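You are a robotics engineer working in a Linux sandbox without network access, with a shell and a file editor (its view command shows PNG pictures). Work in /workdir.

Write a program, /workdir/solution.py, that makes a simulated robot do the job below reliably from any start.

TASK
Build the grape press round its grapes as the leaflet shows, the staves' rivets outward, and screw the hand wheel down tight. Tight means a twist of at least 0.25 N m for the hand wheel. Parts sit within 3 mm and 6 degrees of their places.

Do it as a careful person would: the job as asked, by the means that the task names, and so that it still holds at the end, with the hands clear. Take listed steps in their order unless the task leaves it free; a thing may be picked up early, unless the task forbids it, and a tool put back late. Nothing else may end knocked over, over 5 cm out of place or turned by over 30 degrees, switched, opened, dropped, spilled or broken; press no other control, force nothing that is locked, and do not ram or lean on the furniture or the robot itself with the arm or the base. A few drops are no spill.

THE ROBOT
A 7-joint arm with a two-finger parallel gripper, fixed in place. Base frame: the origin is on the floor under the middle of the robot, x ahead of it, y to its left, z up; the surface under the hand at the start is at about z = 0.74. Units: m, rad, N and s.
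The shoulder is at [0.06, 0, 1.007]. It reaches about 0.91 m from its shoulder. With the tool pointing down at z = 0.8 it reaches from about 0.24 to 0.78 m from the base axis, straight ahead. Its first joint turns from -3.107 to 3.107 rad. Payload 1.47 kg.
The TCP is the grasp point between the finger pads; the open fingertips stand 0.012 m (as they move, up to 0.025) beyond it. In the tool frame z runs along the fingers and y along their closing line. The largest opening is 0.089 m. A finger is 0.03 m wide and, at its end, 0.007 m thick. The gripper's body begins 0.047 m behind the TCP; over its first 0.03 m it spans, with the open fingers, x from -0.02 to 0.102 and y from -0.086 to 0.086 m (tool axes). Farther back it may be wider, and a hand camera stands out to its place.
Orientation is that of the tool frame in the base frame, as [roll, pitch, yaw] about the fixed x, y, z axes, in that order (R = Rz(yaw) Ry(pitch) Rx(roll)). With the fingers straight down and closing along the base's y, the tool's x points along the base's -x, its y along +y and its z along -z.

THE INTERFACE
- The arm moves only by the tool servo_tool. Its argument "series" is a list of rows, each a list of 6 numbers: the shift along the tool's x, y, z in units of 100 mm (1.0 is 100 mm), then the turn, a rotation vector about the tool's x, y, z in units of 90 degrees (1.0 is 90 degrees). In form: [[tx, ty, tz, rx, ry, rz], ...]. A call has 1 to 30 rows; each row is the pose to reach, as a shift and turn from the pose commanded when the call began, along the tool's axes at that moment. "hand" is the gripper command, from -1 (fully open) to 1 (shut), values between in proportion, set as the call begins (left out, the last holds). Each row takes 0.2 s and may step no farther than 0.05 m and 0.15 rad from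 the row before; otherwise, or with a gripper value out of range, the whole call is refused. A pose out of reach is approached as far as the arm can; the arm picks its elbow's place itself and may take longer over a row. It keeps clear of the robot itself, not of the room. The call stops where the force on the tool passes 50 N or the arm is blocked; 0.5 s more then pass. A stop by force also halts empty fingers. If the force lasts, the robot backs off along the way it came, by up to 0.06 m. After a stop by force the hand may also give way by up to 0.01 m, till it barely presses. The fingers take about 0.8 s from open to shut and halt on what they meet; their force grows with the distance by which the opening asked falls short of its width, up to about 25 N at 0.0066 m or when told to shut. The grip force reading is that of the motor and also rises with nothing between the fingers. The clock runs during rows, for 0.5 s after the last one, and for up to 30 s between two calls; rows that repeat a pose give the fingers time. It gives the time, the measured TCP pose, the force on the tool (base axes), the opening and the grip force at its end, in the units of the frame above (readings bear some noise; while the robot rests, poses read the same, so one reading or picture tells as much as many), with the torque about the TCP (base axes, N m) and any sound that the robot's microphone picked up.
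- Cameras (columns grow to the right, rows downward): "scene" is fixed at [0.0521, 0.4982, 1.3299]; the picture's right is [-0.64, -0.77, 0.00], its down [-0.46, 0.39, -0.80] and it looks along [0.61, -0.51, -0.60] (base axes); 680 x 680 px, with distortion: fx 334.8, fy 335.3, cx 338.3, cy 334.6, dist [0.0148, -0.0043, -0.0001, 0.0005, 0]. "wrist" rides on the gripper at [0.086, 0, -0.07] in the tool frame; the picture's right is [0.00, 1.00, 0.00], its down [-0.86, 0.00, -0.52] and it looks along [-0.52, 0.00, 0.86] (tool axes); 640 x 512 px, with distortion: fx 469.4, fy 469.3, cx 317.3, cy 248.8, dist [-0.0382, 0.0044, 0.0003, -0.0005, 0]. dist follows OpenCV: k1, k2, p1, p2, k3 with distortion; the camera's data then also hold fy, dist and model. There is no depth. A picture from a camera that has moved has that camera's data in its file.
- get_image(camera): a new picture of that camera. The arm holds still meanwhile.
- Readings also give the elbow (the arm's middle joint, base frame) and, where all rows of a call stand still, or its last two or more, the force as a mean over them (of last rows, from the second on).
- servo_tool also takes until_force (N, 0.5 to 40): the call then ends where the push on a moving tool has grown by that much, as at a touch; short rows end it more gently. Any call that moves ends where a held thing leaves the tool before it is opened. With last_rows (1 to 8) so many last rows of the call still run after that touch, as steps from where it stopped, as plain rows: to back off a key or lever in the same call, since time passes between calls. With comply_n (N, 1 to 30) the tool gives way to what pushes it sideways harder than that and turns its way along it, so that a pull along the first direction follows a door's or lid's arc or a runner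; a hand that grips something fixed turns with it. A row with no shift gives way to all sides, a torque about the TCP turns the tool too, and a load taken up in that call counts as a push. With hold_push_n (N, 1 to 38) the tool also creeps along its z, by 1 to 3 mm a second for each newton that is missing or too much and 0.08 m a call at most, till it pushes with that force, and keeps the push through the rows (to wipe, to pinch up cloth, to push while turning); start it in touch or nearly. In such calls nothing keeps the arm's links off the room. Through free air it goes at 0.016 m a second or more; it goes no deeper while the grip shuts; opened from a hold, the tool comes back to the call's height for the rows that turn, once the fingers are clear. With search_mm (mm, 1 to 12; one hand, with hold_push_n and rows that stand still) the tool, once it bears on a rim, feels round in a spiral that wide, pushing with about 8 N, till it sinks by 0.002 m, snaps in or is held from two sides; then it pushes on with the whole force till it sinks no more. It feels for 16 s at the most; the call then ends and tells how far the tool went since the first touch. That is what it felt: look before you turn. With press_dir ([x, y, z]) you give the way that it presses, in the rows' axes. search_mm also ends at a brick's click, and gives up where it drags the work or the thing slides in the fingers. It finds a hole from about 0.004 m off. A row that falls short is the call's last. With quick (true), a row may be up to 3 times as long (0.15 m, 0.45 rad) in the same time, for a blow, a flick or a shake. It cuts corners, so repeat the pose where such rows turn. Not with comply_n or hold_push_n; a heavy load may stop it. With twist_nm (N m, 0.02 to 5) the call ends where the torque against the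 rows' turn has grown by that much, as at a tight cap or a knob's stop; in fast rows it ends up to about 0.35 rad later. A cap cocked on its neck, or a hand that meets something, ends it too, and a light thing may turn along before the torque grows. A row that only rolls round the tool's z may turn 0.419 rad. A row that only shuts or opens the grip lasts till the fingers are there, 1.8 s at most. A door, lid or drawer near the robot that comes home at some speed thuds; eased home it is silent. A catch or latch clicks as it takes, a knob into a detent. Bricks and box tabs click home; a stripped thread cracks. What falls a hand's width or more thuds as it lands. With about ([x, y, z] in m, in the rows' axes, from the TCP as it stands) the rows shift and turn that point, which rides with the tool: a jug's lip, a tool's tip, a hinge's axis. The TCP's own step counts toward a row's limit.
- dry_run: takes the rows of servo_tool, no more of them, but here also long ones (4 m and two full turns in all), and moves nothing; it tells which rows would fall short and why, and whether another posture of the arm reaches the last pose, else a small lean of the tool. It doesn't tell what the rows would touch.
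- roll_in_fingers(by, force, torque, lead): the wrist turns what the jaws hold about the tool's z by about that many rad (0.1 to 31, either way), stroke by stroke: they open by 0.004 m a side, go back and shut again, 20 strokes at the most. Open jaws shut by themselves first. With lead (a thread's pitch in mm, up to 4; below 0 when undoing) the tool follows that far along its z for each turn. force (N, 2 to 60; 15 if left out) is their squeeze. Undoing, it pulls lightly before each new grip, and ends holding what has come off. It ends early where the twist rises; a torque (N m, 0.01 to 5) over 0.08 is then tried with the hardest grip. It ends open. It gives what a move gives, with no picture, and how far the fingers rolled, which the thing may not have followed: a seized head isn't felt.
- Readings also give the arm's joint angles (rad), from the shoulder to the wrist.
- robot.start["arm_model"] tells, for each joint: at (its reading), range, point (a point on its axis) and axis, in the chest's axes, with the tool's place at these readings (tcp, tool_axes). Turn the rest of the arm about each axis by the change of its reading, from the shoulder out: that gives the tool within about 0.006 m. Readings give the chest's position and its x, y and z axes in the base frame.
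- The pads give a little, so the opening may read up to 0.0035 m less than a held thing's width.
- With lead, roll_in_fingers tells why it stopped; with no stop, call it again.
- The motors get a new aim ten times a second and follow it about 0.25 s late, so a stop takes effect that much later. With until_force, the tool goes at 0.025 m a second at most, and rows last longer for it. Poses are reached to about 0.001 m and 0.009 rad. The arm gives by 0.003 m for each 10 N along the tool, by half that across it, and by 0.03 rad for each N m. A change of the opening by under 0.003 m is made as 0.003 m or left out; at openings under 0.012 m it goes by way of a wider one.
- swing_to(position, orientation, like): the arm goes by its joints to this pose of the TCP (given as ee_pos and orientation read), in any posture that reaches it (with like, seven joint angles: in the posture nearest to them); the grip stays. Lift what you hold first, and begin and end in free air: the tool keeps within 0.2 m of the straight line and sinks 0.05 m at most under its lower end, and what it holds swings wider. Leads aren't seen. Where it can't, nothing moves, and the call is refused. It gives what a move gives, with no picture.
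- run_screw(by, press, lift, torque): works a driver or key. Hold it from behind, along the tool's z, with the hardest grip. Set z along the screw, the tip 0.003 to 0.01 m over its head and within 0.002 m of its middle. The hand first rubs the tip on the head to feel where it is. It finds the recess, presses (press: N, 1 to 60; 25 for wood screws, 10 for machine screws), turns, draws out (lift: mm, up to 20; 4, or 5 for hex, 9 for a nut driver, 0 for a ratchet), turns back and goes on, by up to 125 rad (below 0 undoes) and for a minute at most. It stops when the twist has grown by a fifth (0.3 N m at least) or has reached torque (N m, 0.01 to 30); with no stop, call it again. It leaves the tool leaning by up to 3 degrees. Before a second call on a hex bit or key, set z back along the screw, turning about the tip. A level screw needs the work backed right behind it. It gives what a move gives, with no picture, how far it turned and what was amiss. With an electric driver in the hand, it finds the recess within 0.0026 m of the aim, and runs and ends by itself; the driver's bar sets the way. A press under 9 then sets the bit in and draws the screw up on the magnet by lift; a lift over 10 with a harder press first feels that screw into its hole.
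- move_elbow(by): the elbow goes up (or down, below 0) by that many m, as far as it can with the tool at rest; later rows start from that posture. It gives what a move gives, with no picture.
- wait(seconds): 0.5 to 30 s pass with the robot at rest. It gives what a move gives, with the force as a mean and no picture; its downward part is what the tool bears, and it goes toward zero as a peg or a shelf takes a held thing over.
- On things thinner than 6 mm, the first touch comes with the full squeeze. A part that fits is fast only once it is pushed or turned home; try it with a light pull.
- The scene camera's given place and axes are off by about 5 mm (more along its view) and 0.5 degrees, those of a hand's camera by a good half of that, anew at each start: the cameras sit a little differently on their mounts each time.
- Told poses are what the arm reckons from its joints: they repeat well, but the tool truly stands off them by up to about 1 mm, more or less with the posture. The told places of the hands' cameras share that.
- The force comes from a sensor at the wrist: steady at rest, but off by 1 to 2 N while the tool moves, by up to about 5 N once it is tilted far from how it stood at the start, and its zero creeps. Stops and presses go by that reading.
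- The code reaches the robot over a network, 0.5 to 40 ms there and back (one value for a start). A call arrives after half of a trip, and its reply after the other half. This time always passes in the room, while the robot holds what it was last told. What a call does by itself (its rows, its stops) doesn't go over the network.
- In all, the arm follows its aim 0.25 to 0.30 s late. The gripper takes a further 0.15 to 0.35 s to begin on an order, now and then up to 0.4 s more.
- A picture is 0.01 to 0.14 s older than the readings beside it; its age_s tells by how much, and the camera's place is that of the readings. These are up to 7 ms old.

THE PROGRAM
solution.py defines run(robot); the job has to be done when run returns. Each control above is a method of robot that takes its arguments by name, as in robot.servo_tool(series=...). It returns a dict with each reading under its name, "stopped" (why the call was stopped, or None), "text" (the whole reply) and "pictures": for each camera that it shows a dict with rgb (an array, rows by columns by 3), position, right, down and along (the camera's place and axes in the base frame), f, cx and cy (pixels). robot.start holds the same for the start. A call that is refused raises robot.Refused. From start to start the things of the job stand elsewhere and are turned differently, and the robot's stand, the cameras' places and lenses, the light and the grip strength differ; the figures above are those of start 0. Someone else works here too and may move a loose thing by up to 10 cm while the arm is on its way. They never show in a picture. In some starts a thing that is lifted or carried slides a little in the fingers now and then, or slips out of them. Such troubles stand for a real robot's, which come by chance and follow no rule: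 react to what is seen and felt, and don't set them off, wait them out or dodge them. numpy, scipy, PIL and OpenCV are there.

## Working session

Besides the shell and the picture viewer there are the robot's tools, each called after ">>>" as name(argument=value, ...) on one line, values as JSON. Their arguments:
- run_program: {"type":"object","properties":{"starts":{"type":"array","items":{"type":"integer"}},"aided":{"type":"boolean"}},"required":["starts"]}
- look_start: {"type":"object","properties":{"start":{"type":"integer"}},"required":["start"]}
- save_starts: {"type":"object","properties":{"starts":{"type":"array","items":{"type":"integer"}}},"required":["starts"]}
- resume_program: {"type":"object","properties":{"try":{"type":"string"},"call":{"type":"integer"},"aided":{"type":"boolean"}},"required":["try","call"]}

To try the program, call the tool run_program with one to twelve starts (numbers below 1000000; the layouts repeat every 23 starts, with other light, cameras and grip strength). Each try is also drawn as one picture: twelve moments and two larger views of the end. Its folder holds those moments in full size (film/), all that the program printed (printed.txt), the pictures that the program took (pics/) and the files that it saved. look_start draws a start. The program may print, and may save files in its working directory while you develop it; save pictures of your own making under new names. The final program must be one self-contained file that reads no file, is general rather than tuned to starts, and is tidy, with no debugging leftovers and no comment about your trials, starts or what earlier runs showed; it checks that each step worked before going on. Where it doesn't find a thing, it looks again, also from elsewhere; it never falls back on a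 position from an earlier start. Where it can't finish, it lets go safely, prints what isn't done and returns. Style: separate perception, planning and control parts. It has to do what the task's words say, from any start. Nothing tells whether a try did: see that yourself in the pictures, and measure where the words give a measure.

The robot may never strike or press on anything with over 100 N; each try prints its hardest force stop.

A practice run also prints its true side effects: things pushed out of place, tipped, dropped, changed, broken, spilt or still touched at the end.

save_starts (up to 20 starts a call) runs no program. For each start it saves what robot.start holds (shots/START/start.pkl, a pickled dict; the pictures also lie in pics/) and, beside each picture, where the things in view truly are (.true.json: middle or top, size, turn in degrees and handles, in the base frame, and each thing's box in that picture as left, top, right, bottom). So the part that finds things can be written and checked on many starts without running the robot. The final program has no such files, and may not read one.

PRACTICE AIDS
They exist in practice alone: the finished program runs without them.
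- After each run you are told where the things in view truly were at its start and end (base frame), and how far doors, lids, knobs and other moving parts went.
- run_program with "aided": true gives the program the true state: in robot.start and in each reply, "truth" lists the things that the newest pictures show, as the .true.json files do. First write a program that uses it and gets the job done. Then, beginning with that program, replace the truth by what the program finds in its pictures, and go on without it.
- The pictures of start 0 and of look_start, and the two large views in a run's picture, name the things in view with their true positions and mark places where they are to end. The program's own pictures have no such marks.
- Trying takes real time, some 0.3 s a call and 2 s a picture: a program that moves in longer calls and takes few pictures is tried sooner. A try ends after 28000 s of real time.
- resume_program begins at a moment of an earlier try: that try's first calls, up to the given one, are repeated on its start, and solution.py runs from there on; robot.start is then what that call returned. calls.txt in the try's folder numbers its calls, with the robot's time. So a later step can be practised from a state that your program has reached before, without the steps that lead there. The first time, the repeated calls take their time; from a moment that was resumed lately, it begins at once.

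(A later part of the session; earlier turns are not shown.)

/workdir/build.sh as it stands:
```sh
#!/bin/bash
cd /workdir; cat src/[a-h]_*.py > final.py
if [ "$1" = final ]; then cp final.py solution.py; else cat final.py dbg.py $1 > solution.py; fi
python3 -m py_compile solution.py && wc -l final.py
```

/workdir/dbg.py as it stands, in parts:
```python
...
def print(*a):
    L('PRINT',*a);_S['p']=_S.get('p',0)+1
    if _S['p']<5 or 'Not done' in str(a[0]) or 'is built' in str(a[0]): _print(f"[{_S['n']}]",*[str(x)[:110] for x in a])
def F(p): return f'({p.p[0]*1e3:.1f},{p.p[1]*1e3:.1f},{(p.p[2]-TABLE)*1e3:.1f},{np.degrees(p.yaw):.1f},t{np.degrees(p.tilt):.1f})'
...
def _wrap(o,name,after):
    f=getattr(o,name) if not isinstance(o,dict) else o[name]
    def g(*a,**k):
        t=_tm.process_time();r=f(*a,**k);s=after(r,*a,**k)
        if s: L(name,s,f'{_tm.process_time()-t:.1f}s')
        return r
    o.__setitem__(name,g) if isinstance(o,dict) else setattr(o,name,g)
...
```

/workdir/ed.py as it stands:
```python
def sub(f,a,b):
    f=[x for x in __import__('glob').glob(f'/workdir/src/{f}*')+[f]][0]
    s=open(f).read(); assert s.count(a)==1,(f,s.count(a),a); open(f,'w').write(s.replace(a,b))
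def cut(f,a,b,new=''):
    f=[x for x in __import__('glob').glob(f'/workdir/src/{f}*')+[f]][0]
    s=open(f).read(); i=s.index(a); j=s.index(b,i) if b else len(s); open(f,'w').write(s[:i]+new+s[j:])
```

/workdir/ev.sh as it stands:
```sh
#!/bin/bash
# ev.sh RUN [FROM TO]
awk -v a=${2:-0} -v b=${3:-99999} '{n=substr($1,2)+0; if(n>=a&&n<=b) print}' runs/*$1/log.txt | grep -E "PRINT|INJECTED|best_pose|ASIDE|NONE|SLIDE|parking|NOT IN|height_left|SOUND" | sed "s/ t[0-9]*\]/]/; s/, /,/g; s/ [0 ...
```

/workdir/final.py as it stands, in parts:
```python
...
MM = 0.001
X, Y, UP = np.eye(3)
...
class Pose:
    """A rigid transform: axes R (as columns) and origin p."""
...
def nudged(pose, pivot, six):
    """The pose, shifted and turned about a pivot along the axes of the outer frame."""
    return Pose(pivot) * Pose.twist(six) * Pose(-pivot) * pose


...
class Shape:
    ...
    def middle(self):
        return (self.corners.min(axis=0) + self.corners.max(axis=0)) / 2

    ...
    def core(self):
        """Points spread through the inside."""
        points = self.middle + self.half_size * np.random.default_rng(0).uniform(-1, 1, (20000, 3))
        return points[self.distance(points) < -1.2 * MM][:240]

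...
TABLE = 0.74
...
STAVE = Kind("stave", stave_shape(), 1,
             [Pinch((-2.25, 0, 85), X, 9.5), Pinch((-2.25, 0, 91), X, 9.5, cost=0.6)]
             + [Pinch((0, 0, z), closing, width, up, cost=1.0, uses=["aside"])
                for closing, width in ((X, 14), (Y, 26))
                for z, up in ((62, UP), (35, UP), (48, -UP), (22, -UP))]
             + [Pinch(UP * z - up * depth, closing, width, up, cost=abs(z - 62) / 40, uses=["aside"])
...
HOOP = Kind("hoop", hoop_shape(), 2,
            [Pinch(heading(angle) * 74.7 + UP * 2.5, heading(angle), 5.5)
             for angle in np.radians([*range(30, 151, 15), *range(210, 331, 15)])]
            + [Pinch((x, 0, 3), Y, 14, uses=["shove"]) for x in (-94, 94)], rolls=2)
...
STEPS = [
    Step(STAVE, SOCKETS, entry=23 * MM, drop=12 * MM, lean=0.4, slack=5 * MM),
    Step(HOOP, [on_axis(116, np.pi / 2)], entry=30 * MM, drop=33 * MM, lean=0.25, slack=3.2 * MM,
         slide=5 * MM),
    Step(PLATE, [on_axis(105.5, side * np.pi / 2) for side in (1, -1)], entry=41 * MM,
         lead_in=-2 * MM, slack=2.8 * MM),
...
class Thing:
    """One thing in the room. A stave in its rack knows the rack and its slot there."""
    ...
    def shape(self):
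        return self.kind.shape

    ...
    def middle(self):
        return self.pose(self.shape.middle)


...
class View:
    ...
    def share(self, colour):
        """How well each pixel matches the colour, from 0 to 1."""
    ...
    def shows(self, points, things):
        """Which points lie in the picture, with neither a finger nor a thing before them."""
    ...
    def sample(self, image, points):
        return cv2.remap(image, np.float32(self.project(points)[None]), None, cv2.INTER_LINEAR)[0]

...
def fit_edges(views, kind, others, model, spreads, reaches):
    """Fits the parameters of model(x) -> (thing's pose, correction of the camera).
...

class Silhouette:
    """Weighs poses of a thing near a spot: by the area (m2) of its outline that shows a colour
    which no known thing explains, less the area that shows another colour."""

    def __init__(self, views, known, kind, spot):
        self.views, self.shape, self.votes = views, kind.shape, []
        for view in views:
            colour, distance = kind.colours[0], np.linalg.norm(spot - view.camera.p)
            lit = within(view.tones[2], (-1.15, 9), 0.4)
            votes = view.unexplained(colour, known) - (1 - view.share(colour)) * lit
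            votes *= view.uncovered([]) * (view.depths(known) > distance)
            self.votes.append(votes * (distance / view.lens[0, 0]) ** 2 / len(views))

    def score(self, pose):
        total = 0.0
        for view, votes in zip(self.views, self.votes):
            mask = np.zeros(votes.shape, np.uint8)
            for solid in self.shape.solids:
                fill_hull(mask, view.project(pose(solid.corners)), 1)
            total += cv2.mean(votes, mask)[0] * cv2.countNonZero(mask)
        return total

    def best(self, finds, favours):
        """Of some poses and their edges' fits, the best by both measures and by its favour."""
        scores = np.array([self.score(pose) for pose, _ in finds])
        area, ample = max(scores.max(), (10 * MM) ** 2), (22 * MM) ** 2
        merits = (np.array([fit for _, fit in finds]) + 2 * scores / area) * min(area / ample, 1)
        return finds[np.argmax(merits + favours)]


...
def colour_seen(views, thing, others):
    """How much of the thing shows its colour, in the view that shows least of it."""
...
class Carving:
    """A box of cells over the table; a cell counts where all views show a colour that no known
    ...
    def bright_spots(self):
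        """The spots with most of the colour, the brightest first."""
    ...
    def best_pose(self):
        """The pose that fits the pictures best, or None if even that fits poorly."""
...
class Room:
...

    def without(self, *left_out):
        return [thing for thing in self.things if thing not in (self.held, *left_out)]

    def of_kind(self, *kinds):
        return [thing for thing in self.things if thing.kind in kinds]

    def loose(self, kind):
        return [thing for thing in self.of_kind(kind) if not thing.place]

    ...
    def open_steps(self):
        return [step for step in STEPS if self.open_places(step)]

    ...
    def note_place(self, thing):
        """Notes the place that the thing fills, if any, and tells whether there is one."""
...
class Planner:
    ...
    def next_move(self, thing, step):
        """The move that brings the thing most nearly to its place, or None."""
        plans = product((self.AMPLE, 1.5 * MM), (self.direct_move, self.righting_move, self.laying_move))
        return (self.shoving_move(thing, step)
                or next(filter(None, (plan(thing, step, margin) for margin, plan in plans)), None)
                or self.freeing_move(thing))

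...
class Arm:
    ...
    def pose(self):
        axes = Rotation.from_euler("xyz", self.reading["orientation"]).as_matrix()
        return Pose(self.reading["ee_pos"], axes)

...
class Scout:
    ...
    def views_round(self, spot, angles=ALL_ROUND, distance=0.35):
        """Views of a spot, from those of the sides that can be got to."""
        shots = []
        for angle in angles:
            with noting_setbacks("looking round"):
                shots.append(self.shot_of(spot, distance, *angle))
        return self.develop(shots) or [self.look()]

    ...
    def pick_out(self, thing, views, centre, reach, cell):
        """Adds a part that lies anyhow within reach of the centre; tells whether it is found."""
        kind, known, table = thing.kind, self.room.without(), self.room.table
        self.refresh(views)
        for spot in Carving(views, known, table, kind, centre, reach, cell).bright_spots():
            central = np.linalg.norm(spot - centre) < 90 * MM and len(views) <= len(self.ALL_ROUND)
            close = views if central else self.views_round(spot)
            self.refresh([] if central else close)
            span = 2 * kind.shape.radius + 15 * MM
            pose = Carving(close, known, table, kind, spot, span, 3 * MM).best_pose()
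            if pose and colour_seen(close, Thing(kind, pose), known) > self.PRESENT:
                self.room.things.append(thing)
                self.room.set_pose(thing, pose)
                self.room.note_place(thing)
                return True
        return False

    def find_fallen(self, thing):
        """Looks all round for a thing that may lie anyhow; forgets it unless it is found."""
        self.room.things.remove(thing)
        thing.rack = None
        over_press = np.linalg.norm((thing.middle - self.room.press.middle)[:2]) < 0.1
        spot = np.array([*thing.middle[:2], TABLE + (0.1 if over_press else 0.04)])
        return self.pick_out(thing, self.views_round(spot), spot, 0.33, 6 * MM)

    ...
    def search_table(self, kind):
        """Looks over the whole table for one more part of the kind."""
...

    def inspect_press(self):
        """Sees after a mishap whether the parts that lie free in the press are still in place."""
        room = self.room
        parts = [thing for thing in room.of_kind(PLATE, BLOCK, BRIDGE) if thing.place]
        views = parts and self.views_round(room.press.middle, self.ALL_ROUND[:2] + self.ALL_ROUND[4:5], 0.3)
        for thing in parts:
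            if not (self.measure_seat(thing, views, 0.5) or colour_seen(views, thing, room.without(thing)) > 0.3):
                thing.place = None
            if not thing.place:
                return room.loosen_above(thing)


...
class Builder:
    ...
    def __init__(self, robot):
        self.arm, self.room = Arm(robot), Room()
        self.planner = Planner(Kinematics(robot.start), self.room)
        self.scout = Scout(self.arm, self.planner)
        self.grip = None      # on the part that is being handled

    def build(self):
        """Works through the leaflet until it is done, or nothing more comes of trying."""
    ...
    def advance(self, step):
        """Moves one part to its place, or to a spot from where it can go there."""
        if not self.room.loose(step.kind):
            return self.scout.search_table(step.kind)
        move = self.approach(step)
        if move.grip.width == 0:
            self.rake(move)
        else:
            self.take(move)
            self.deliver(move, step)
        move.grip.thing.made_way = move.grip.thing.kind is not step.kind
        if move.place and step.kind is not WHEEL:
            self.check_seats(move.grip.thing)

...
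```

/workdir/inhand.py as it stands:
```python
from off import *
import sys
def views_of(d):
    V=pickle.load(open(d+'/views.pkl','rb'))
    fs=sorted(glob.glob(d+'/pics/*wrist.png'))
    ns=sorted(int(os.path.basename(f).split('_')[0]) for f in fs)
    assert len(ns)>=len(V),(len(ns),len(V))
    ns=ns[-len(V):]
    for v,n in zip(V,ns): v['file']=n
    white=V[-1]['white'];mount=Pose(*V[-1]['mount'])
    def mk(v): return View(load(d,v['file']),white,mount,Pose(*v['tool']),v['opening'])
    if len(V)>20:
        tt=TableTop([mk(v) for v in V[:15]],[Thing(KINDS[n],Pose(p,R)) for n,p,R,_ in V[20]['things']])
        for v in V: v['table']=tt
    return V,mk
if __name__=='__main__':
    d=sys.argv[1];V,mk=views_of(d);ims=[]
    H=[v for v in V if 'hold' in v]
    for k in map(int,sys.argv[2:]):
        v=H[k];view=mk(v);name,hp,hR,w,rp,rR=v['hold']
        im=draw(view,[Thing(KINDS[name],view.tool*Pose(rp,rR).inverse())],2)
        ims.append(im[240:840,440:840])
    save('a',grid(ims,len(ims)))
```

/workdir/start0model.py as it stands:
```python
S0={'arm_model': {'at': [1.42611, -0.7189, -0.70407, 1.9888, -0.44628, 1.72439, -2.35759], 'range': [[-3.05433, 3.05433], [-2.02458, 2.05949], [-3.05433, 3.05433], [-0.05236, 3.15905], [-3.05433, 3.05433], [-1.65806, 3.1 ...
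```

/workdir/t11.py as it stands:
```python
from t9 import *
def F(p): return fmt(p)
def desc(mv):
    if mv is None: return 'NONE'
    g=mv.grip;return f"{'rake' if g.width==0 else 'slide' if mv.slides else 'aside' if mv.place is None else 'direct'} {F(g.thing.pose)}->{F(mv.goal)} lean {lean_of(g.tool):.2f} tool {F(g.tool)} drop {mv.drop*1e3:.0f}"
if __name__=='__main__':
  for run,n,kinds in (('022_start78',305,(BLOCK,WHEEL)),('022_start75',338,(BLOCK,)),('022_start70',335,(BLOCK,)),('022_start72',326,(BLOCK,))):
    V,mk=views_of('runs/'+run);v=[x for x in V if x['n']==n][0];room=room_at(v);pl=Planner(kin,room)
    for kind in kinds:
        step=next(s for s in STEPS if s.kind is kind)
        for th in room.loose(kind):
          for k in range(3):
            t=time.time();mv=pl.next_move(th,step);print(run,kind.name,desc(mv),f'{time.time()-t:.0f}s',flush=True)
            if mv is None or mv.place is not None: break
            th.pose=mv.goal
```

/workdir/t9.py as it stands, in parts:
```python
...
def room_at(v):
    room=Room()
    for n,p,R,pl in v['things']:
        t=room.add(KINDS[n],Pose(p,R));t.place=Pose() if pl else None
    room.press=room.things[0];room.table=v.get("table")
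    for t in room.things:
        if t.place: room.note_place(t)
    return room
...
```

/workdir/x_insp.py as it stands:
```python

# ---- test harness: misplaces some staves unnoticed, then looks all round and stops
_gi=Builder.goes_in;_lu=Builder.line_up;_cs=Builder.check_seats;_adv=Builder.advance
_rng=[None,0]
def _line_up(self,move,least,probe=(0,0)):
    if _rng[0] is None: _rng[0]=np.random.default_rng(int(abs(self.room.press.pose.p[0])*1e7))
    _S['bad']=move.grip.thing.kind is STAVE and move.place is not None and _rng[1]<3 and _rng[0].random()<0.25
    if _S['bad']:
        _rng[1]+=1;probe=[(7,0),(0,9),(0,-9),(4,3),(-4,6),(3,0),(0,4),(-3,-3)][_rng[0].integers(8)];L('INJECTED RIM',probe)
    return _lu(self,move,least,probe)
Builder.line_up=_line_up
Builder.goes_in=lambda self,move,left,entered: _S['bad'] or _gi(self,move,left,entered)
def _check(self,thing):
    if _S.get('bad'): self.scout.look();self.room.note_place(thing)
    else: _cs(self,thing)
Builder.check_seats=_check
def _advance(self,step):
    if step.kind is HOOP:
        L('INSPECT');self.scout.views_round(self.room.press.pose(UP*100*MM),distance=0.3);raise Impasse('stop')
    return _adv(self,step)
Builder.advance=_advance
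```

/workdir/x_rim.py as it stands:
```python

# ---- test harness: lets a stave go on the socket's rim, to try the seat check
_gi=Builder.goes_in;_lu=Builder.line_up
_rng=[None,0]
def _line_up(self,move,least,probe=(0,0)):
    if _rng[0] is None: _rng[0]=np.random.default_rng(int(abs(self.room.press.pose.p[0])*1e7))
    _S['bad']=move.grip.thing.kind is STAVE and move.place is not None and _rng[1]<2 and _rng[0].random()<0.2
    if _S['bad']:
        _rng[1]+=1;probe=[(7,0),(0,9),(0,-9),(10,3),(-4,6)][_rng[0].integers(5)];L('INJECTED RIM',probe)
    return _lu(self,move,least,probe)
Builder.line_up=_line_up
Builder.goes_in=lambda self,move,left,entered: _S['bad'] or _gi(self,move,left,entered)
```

View /workdir/v/a.png

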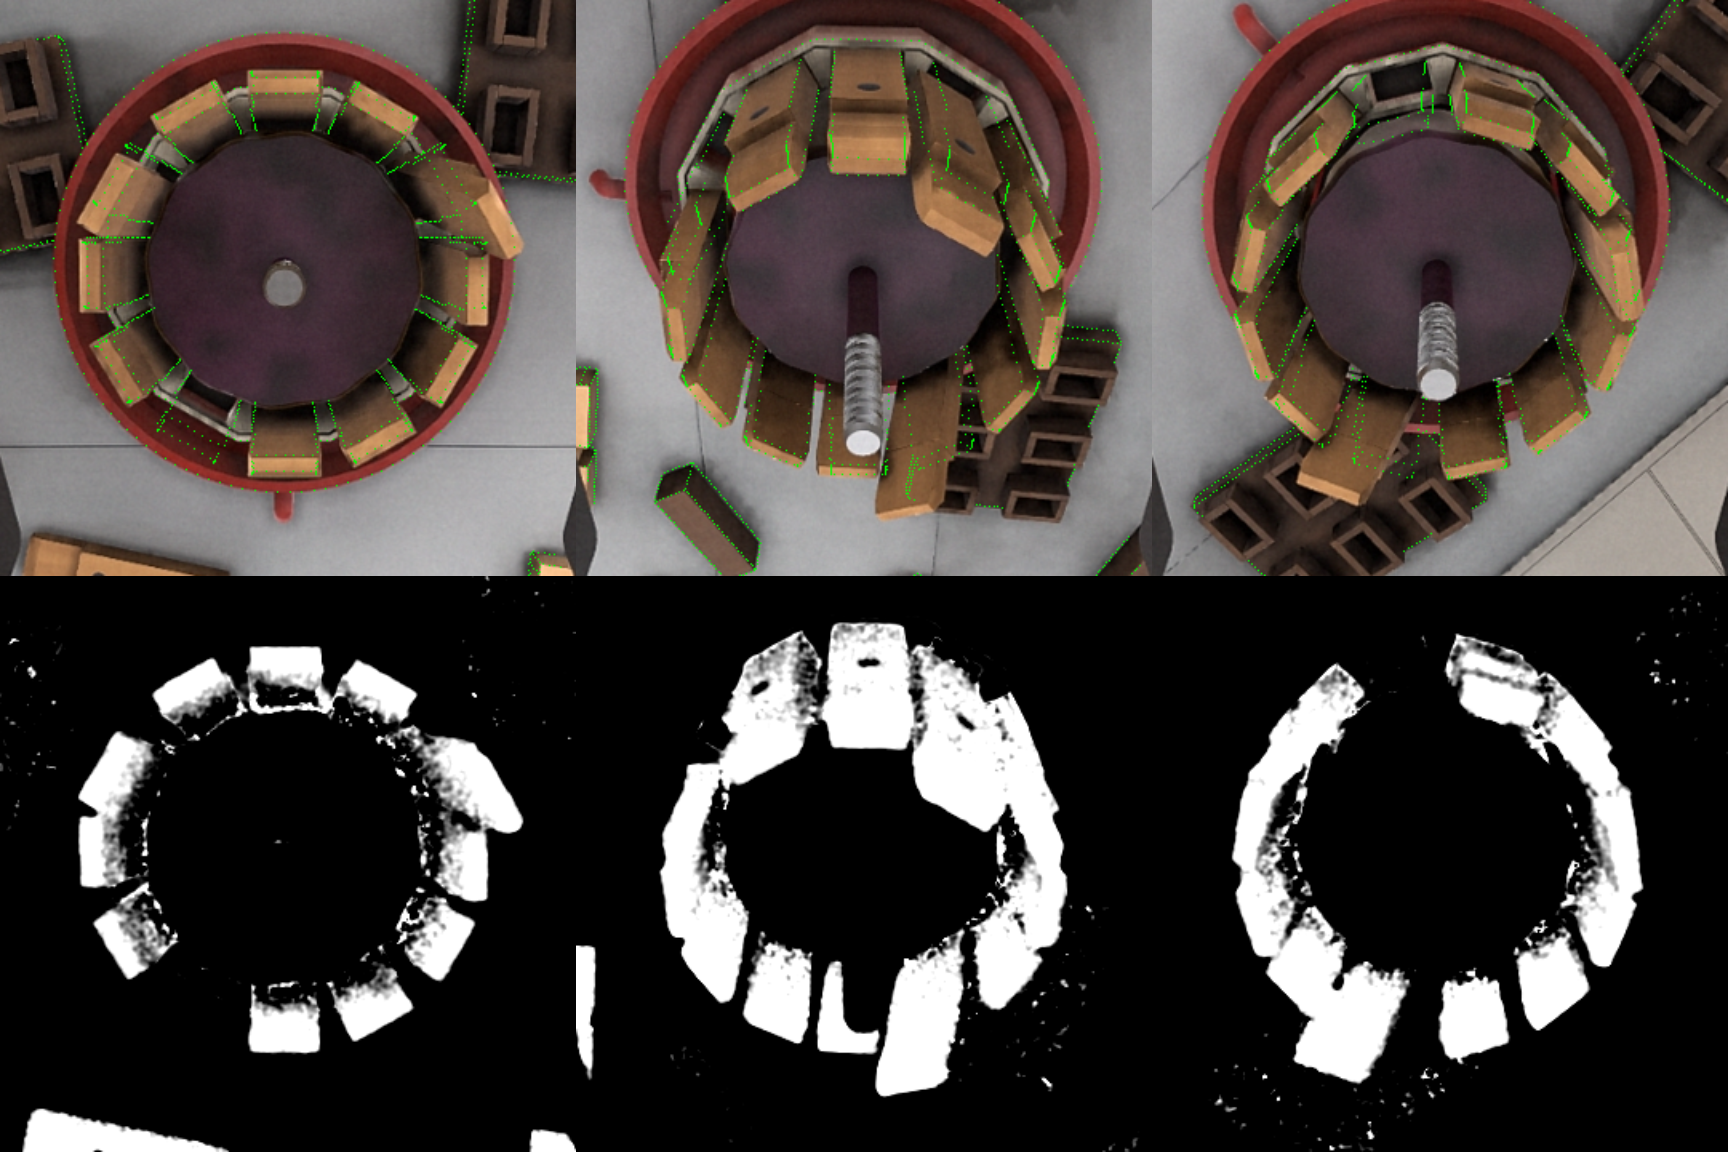

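```bash
cd /workdir; cat > t26.py <<'E'
from t11 import *
halo=np.array([(x,y,120) for x in range(-10,3,3) for y in range(-9,10,3)])*MM
head=STAVE.shape.core[STAVE.shape.core[:,2]>0.085]
print(len(head))
for d in sys.argv[1:]:
    V,mk=views_of(d);vs=V[-6:];views=[mk(v) for v in vs]
    things=[Thing(KINDS[n],Pose(p,R)) for n,p,R,_ in vs[-1]['things']]
    T=[t for v in vs for t in v['truth'] if 'stave' in t['name']]
    out=[]
    for th in things:
        if th.kind is not STAVE: continue
        others=[o for o in things if o is not th]
        t=min(T,key=lambda t:np.linalg.norm(t['centre']-th.middle));err=np.linalg.norm(t['centre']-th.middle)*1e3
        def model(x): return nudged(th.pose,th.pose(UP*10*MM),x),Pose()
        x,fit=fit_edges(views,STAVE,others,model,np.array([.7*MM,.7*MM,0.3*MM,.02,.02,.02]),(8,5,3,2))
        p=model(x)[0];top=UP*110*MM
        def sh(P): 
            r=[v.sample(v.share('oak'),P[s]).mean() for v in views for s in [v.shows(P,others)] if s.mean()>0.5]
            return min(r) if r else -1
        out.append(f'{"*" if err>4 else ""}{err:.0f}:{fit:.2f}/{np.linalg.norm(p(top)-th.pose(top))*1e3:.0f}/{sh(p(head)):.2f}/{sh(p(halo)):.2f}')
    print(d[5:],' '.join(out),flush=True)
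E
OMP_NUM_THREADS=1 timeout 500 python3 t26.py runs/034_start*
```

```text
18
034_start165 1:0.48/1/1.00/0.00 *23:0.18/1/0.00/0.00 2:0.52/4/0.98/0.31 1:0.54/1/1.00/0.32 1:0.55/1/1.00/0.14 1:0.53/1/1.00/0.14 1:0.50/1/0.99/0.35 0:0.47/1/0.99/0.12 1:0.57/1/1.00/0.17 0:0.53/2/0.97/0.00 0:0.62/1/0.97/0.00 0:0.46/2/0.97/0.02
034_start166 2:0.53/1/0.93/0.00 *34:0.09/1/0.00/0.00 2:0.43/0/0.99/0.10 3:0.42/5/0.99/0.19 2:0.51/0/1.00/0.07 *20:0.16/4/0.88/0.45 2:0.59/1/0.99/0.00 1:0.51/1/1.00/0.11 1:0.54/1/1.00/0.00 *34:0.09/5/0.00/0.00 2:0.49/1/0.92/0.15 2:0.55/1/0.97/0.20
034_start167 1:0.52/1/1.00/0.18 3:0.50/5/0.95/0.03 1:0.61/1/1.00/0.09 1:0.57/1/0.99/0.01 0:0.60/1/1.00/0.14 *20:0.16/5/0.76/0.43 0:0.58/1/1.00/0.02 1:0.54/1/0.99/0.11 0:0.59/1/0.99/0.18 1:0.60/1/0.97/0.00 1:0.50/2/0.97/0.00 1:0.48/2/0.99/0.16
034_start168 2:0.48/1/0.82/0.00 2:0.69/1/0.96/0.00 2:0.44/1/0.98/0.04 2:0.38/1/0.97/0.13 2:0.53/1/0.99/0.19 2:0.54/1/1.00/0.17 1:0.41/2/1.00/0.13 *22:0.19/1/0.00/0.00 1:0.42/1/1.00/0.00 2:0.42/0/0.98/0.00 1:0.57/0/0.96/0.00 0:0.46/1/0.98/0.39
034_start169 1:0.49/1/0.98/0.05 1:0.55/1/0.98/0.34 1:0.52/1/0.97/0.02 1:0.64/1/0.95/0.00 2:0.51/1/0.93/0.00 *36:0.04/1/0.00/0.00 *24:0.18/5/0.79/0.39 1:0.46/0/0.99/0.15 0:0.52/2/0.99/0.03 1:0.47/1/0.98/0.19 0:0.44/2/0.98/0.19 1:0.48/1/0.99/0.32
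034_start170 *35:0.06/2/0.00/0.00 1:0.55/1/0.98/0.17 1:0.54/1/0.99/0.17 2:0.51/1/0.92/0.02 2:0.60/1/0.83/0.00 *23:0.26/4/0.88/0.60 3:0.44/5/0.94/0.00 1:0.64/1/0.99/0.00 *20:0.21/5/0.85/0.54 1:0.45/1/0.98/0.14 1:0.48/1/1.00/0.15 2:0.44/1/0.99/0.00
034_start171 1:0.52/1/0.97/0.12 1:0.56/1/0.99/0.20 1:0.56/1/1.00/0.01 2:0.66/1/0.96/0.00 2:0.59/1/0.95/0.00 1:0.46/1/0.96/0.18 0:0.50/2/1.00/0.01 1:0.45/1/0.99/0.09 1:0.61/1/1.00/0.07 *36:0.15/3/0.00/0.00 0:0.58/1/1.00/0.25 *35:0.08/1/0.01/0.06
034_start172 2:0.53/1/0.98/0.02 2:0.41/1/0.98/0.02 2:0.49/2/0.98/0.17 1:0.51/1/0.99/0.00 1:0.46/1/0.99/0.14 2:0.54/2/0.99/0.18 2:0.42/1/0.98/0.12 2:0.51/1/0.99/0.20 1:0.46/1/0.99/0.04 4:0.52/3/0.93/0.00 1:0.49/1/0.95/0.00 *20:0.15/2/0.64/0.35
```

```bash
cd /workdir; python3 - <<'E'
from ed import *
sub('c_','''class Silhouette:
''','''def socket_fit(views, stave, others):
    """How well the edges of a stave fit that stands on its socket's floor and may lean a little."""
    def model(x):
        return nudged(stave.pose, stave.pose(UP * 10 * MM), x), Pose()

    spreads = np.array([0.7 * MM, 0.7 * MM, 0.3 * MM, 0.02, 0.02, 0.02])
    return fit_edges(views, STAVE, others, model, spreads, (8, 5, 3, 2))[1]


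class Silhouette:
''')
sub('g_','''    def find_fallen(self, thing):
        """Looks all round for a thing that may lie anyhow; forgets it unless it is found."""
        self.room.things.remove(thing)
        thing.rack = None
''','''    def find_fallen(self, thing):
        """Looks all round for a thing that may lie anyhow; forgets it unless it is found."""
        self.room.forget(thing)
''')
sub('g_','''    def inspect_press(self):
''','''    def inspect_staves(self):
        """Sees from all round whether every stave is home; those that aren't count as loose."""
        room, staves = self.room, self.room.of_kind(STAVE)
        views = self.views_round(room.press.pose(UP * 100 * MM), distance=0.3)
        fits = np.array([socket_fit(views, stave, room.without(stave)) for stave in staves])
        strays = [stave for stave, fit in zip(staves, fits) if fit < 0.6 * np.median(fits)]
        room.forget(*strays)
        for stave in strays:
            self.find_fallen(stave)
        return room.open_steps()[0].kind is not STAVE

    def inspect_press(self):
''')
sub('e_','''    def without(self, *left_out):
''','''    def forget(self, *lost):
        self.things = [thing for thing in self.things if thing not in lost]
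        for thing in lost:
            thing.rack = thing.place = None

    def without(self, *left_out):
''')
sub('h_','''        self.grip = None      # on the part that is being handled
''','''        self.grip = None      # on the part that is being handled
        self.staves_home = False
''')
sub('h_','''        if not self.room.loose(step.kind):
            return self.scout.search_table(step.kind)
''','''        if step.kind is HOOP and not self.staves_home:
            self.staves_home = self.scout.inspect_staves()
            return
        if not self.room.loose(step.kind):
            return self.scout.search_table(step.kind)
''')
E
cat > t28.py <<'E'
from t11 import *
for d in sys.argv[1:]:
    V,mk=views_of(d);vs=V[-6:];views=[mk(v) for v in vs]
    room=room_at(vs[-1]);room.table=vs[-1]['table'];pl=Planner(kin,room)
    T=[t for v in vs for t in v['truth'] if 'stave' in t['name']]
    staves=room.of_kind(STAVE)
    for s in staves: s.rack=None
    fits=np.array([socket_fit(views,s,room.without(s)) for s in staves])
    strays=[s for s,f in zip(staves,fits) if f<0.6*np.median(fits)]
    room.forget(*strays)
    for s in strays:
        spot=np.array([*s.middle[:2],TABLE+0.1])
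        known=room.without()
        for spot in Carving(views,known,room.table,STAVE,spot,0.33,6*MM).bright_spots():
            pose=Carving(views,known,room.table,STAVE,spot,2*STAVE.shape.radius+15*MM,3*MM).best_pose()
            if pose is None: print(d,'NONE at',spot.round(3));continue
            cs=colour_seen(views,Thing(STAVE,pose),known)
            m=pose(STAVE.shape.middle);t=min(T,key=lambda t:np.linalg.norm(t['centre']-m))
            print(d[5:],fmt(pose),'tilt',round(np.degrees(pose.tilt)),f'col {cs:.2f}','err',((m-t['centre'])*1e3).round(1),t.get('yaw'),t.get('tilt'),flush=True)
            if cs>0.55:
                room.things.append(s);s.pose=pose;print('   placed',room.note_place(s),desc(pl.next_move(s,STEPS[0])));break
E
cat t9.py | head -30; OMP_NUM_THREADS=1 timeout 560 python3 t28.py runs/034_start16[5-8] > /tmp/o1 2>&1 & OMP_NUM_THREADS=1 timeout 560 python3 t28.py runs/034_start169 runs/034_start17* > /tmp/o2 2>&1; wait; cat /tmp/o1 /tmp/o2
```

```text
from inhand import *
from start0model import S0
kin=Kinematics(S0)
def room_at(v):
    room=Room()
    for n,p,R,pl in v['things']:
        t=room.add(KINDS[n],Pose(p,R));t.place=Pose() if pl else None
    room.press=room.things[0];room.table=v.get("table")
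    for t in room.things:
        if t.place: room.note_place(t)
    return room
if __name__=='__main__':
  for run,n in (('021_start73',309),('021_start69',410),('021_start71',385)):
    V,mk=views_of('runs/'+run);v=[x for x in V if x['n']==n][0];room=room_at(v);pl=Planner(kin,room)
    name,hp,hR,w,rp,rR=v['hold'];tool=Pose(*v['tool'])
    th=min(room.loose(BLOCK),key=lambda t:0)
    for hold in (Pose(hp,hR),Pose(rp,rR)):
        g=Grip(th,w,hold,tool);room.held=th
        goal=min((room.press.pose*p*Pose.flat(0,0,0,f) for p in STEPS[3].places for f in (0,np.pi)),key=lambda q:np.linalg.norm((q*hold).p-tool.p)+np.linalg.norm(turn_vector((q*hold).R@tool.R.T)))
        for drop in (9,10,11,12,14,18):
            m=Move(g,goal,None,True,drop*MM);out=[]
            for t in room.without():
                d=min(t.shape.distance(t.pose.inverse()(m.tool.raised(h*MM)(gripper_points(round(g.release/MM))))).min() for h in (0,10,25,45))
                if d<0.005: out.append(f'{t.kind.name} {d*1e3:.1f}')
            print(run,drop,out,pl.reaches(m.tool))
034_start165 (492.2,130.7,55.9,-93.7) tilt 27 col 0.90 err [-0.2 -0.2  0.8] -93.0 28
   placed False aside (492.2,130.7,55.9,-93.7)->(454.5,-144.0,0.0,150.0) lean 1.03 tool (530.3,106.4,134.5,58.3) drop 0
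034_start166 (625.7,177.2,8.1,-93.5) tilt 90 col 0.81 err [-1.2  1.7 -0.4] -86.0 90
   placed False aside (625.7,177.2,8.1,-93.5)->(480.9,288.0,0.0,-90.0) lean 0.65 tool (523.7,172.3,33.3,6.4) drop 0
034_start166 (544.3,-81.5,7.7,153.3) tilt 78 col 0.85 err [-0.7  1.1 -0.1] 157.0 79
   placed False aside (544.3,-81.5,7.7,153.3)->(390.6,-171.9,7.0,-60.0) lean 1.01 tool (547.4,-80.5,31.4,110.2) drop 0
034_start166 (667.7,59.7,57.5,5.9) tilt 14 col 0.80 err [-1.1  1.5  0.9] 5.0 15
   placed False direct (667.7,59.7,57.5,5.9)->(598.8,120.5,36.0,90.2) lean 0.01 tool (667.7,33.4,173.3,-84.1) drop 0
034_start167 (513.8,123.5,56.6,-23.6) tilt 15 col 0.72 err [ 0.4  0.3 -0.2] -23.0 15
   placed False aside (513.8,123.5,56.6,-23.6)->(600.3,261.0,0.0,-30.0) lean 0.59 tool (521.5,89.4,161.3,-14.9) drop 0
034_start168 (612.2,30.7,55.8,26.6) tilt 26 col 0.80 err [-0.7  0.7  1.2] 27.0 28
   placed False direct (612.2,30.7,55.8,26.6)->(608.4,35.8,36.0,30.1) lean 0.35 tool (604.9,77.3,156.8,-60.5) drop 0
034_start169 (678.7,208.6,7.0,-125.2) tilt 90 col 0.91 err [-0.3 -0.6  0. ] 149.0 90
   placed False aside (678.7,208.6,7.0,-125.2)->(715.5,-284.5,7.0,150.0) lean 0.24 tool (662.2,208.6,30.2,0.3) drop 0
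034_start169 (523.4,39.1,58.6,-119.3) tilt 1 col 0.86 err [ 0.1 -1.3  0.6] -120.0 0
   placed False direct (523.4,39.1,58.6,-119.3)->(515.4,39.3,36.0,-120.0) lean 0.11 tool (524.8,40.9,176.1,-29.3) drop 0
034_start170 (418.7,30.6,7.0,65.0) tilt 90 col 0.97 err [ 0.3 -0.7  0. ] 132.0 90
   placed False aside (418.7,30.6,7.0,65.0)->(442.2,77.5,0.0,30.0) lean 1.14 tool (434.9,105.4,26.5,-102.2) drop 0
034_start170 (638.6,-59.7,57.1,-56.1) tilt 11 col 0.67 err [ 0.7 -1.   1. ] -58.0 13
   placed False aside (638.6,-59.7,57.1,-56.1)->(567.3,-185.2,0.0,60.0) lean 0.32 tool (622.2,-68.8,175.7,-146.0) drop 0
034_start170 (628.9,57.1,58.9,59.4) tilt 0 col 0.55 err [ 1.  -0.7  0.9] 60.0 0
   placed False direct (628.9,57.1,58.9,59.4)->(635.2,58.6,36.0,60.0) lean 0.12 tool (629.2,54.9,176.4,-30.7) drop 0
034_start171 (657.5,100.2,57.0,127.9) tilt 89 col 0.97 err [-0.1 -1.5  0.5] -149.0 90
   placed False aside (657.5,100.2,57.0,127.9)->(690.5,195.0,0.0,-60.0) lean 1.13 tool (626.6,15.2,77.3,71.9) drop 0
034_start171 (668.6,71.1,13.0,-161.3) tilt 90 col 0.95 err [ 0.3 -0.9  0. ] -162.0 90
   placed False aside (668.6,71.1,13.0,-161.3)->(690.5,195.0,0.0,-150.0) lean 0.80 tool (691.7,3.0,36.2,108.7) drop 0
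034_start172 (533.8,129.7,58.9,148.7) tilt 14 col 0.59 err [-1.4 -0.1  3.2] 149.0 15
   placed False direct (533.8,129.7,58.9,148.7)->(538.8,134.3,36.0,150.0) lean 0.14 tool (546.4,151.8,175.9,58.9) drop 11
```

```bash
cd /workdir; python3 - <<'E'
from ed import *
sub('g_','''colour_seen(close, Thing(kind, pose), known) > self.PRESENT:''','''colour_seen(close, Thing(kind, pose), known) > 0.75 * self.PRESENT:''')
E
cat >> dbg.py <<'E'
_wrap(globals(),'socket_fit',lambda r,v,t,o: r<0.4 and f'{r:.2f} {F(t.pose)}')
E
sed -i 's/|height_left|/|height_left|socket_fit|/' ev.sh
./build.sh x_rim.py
```

```text
2517 final.py
```

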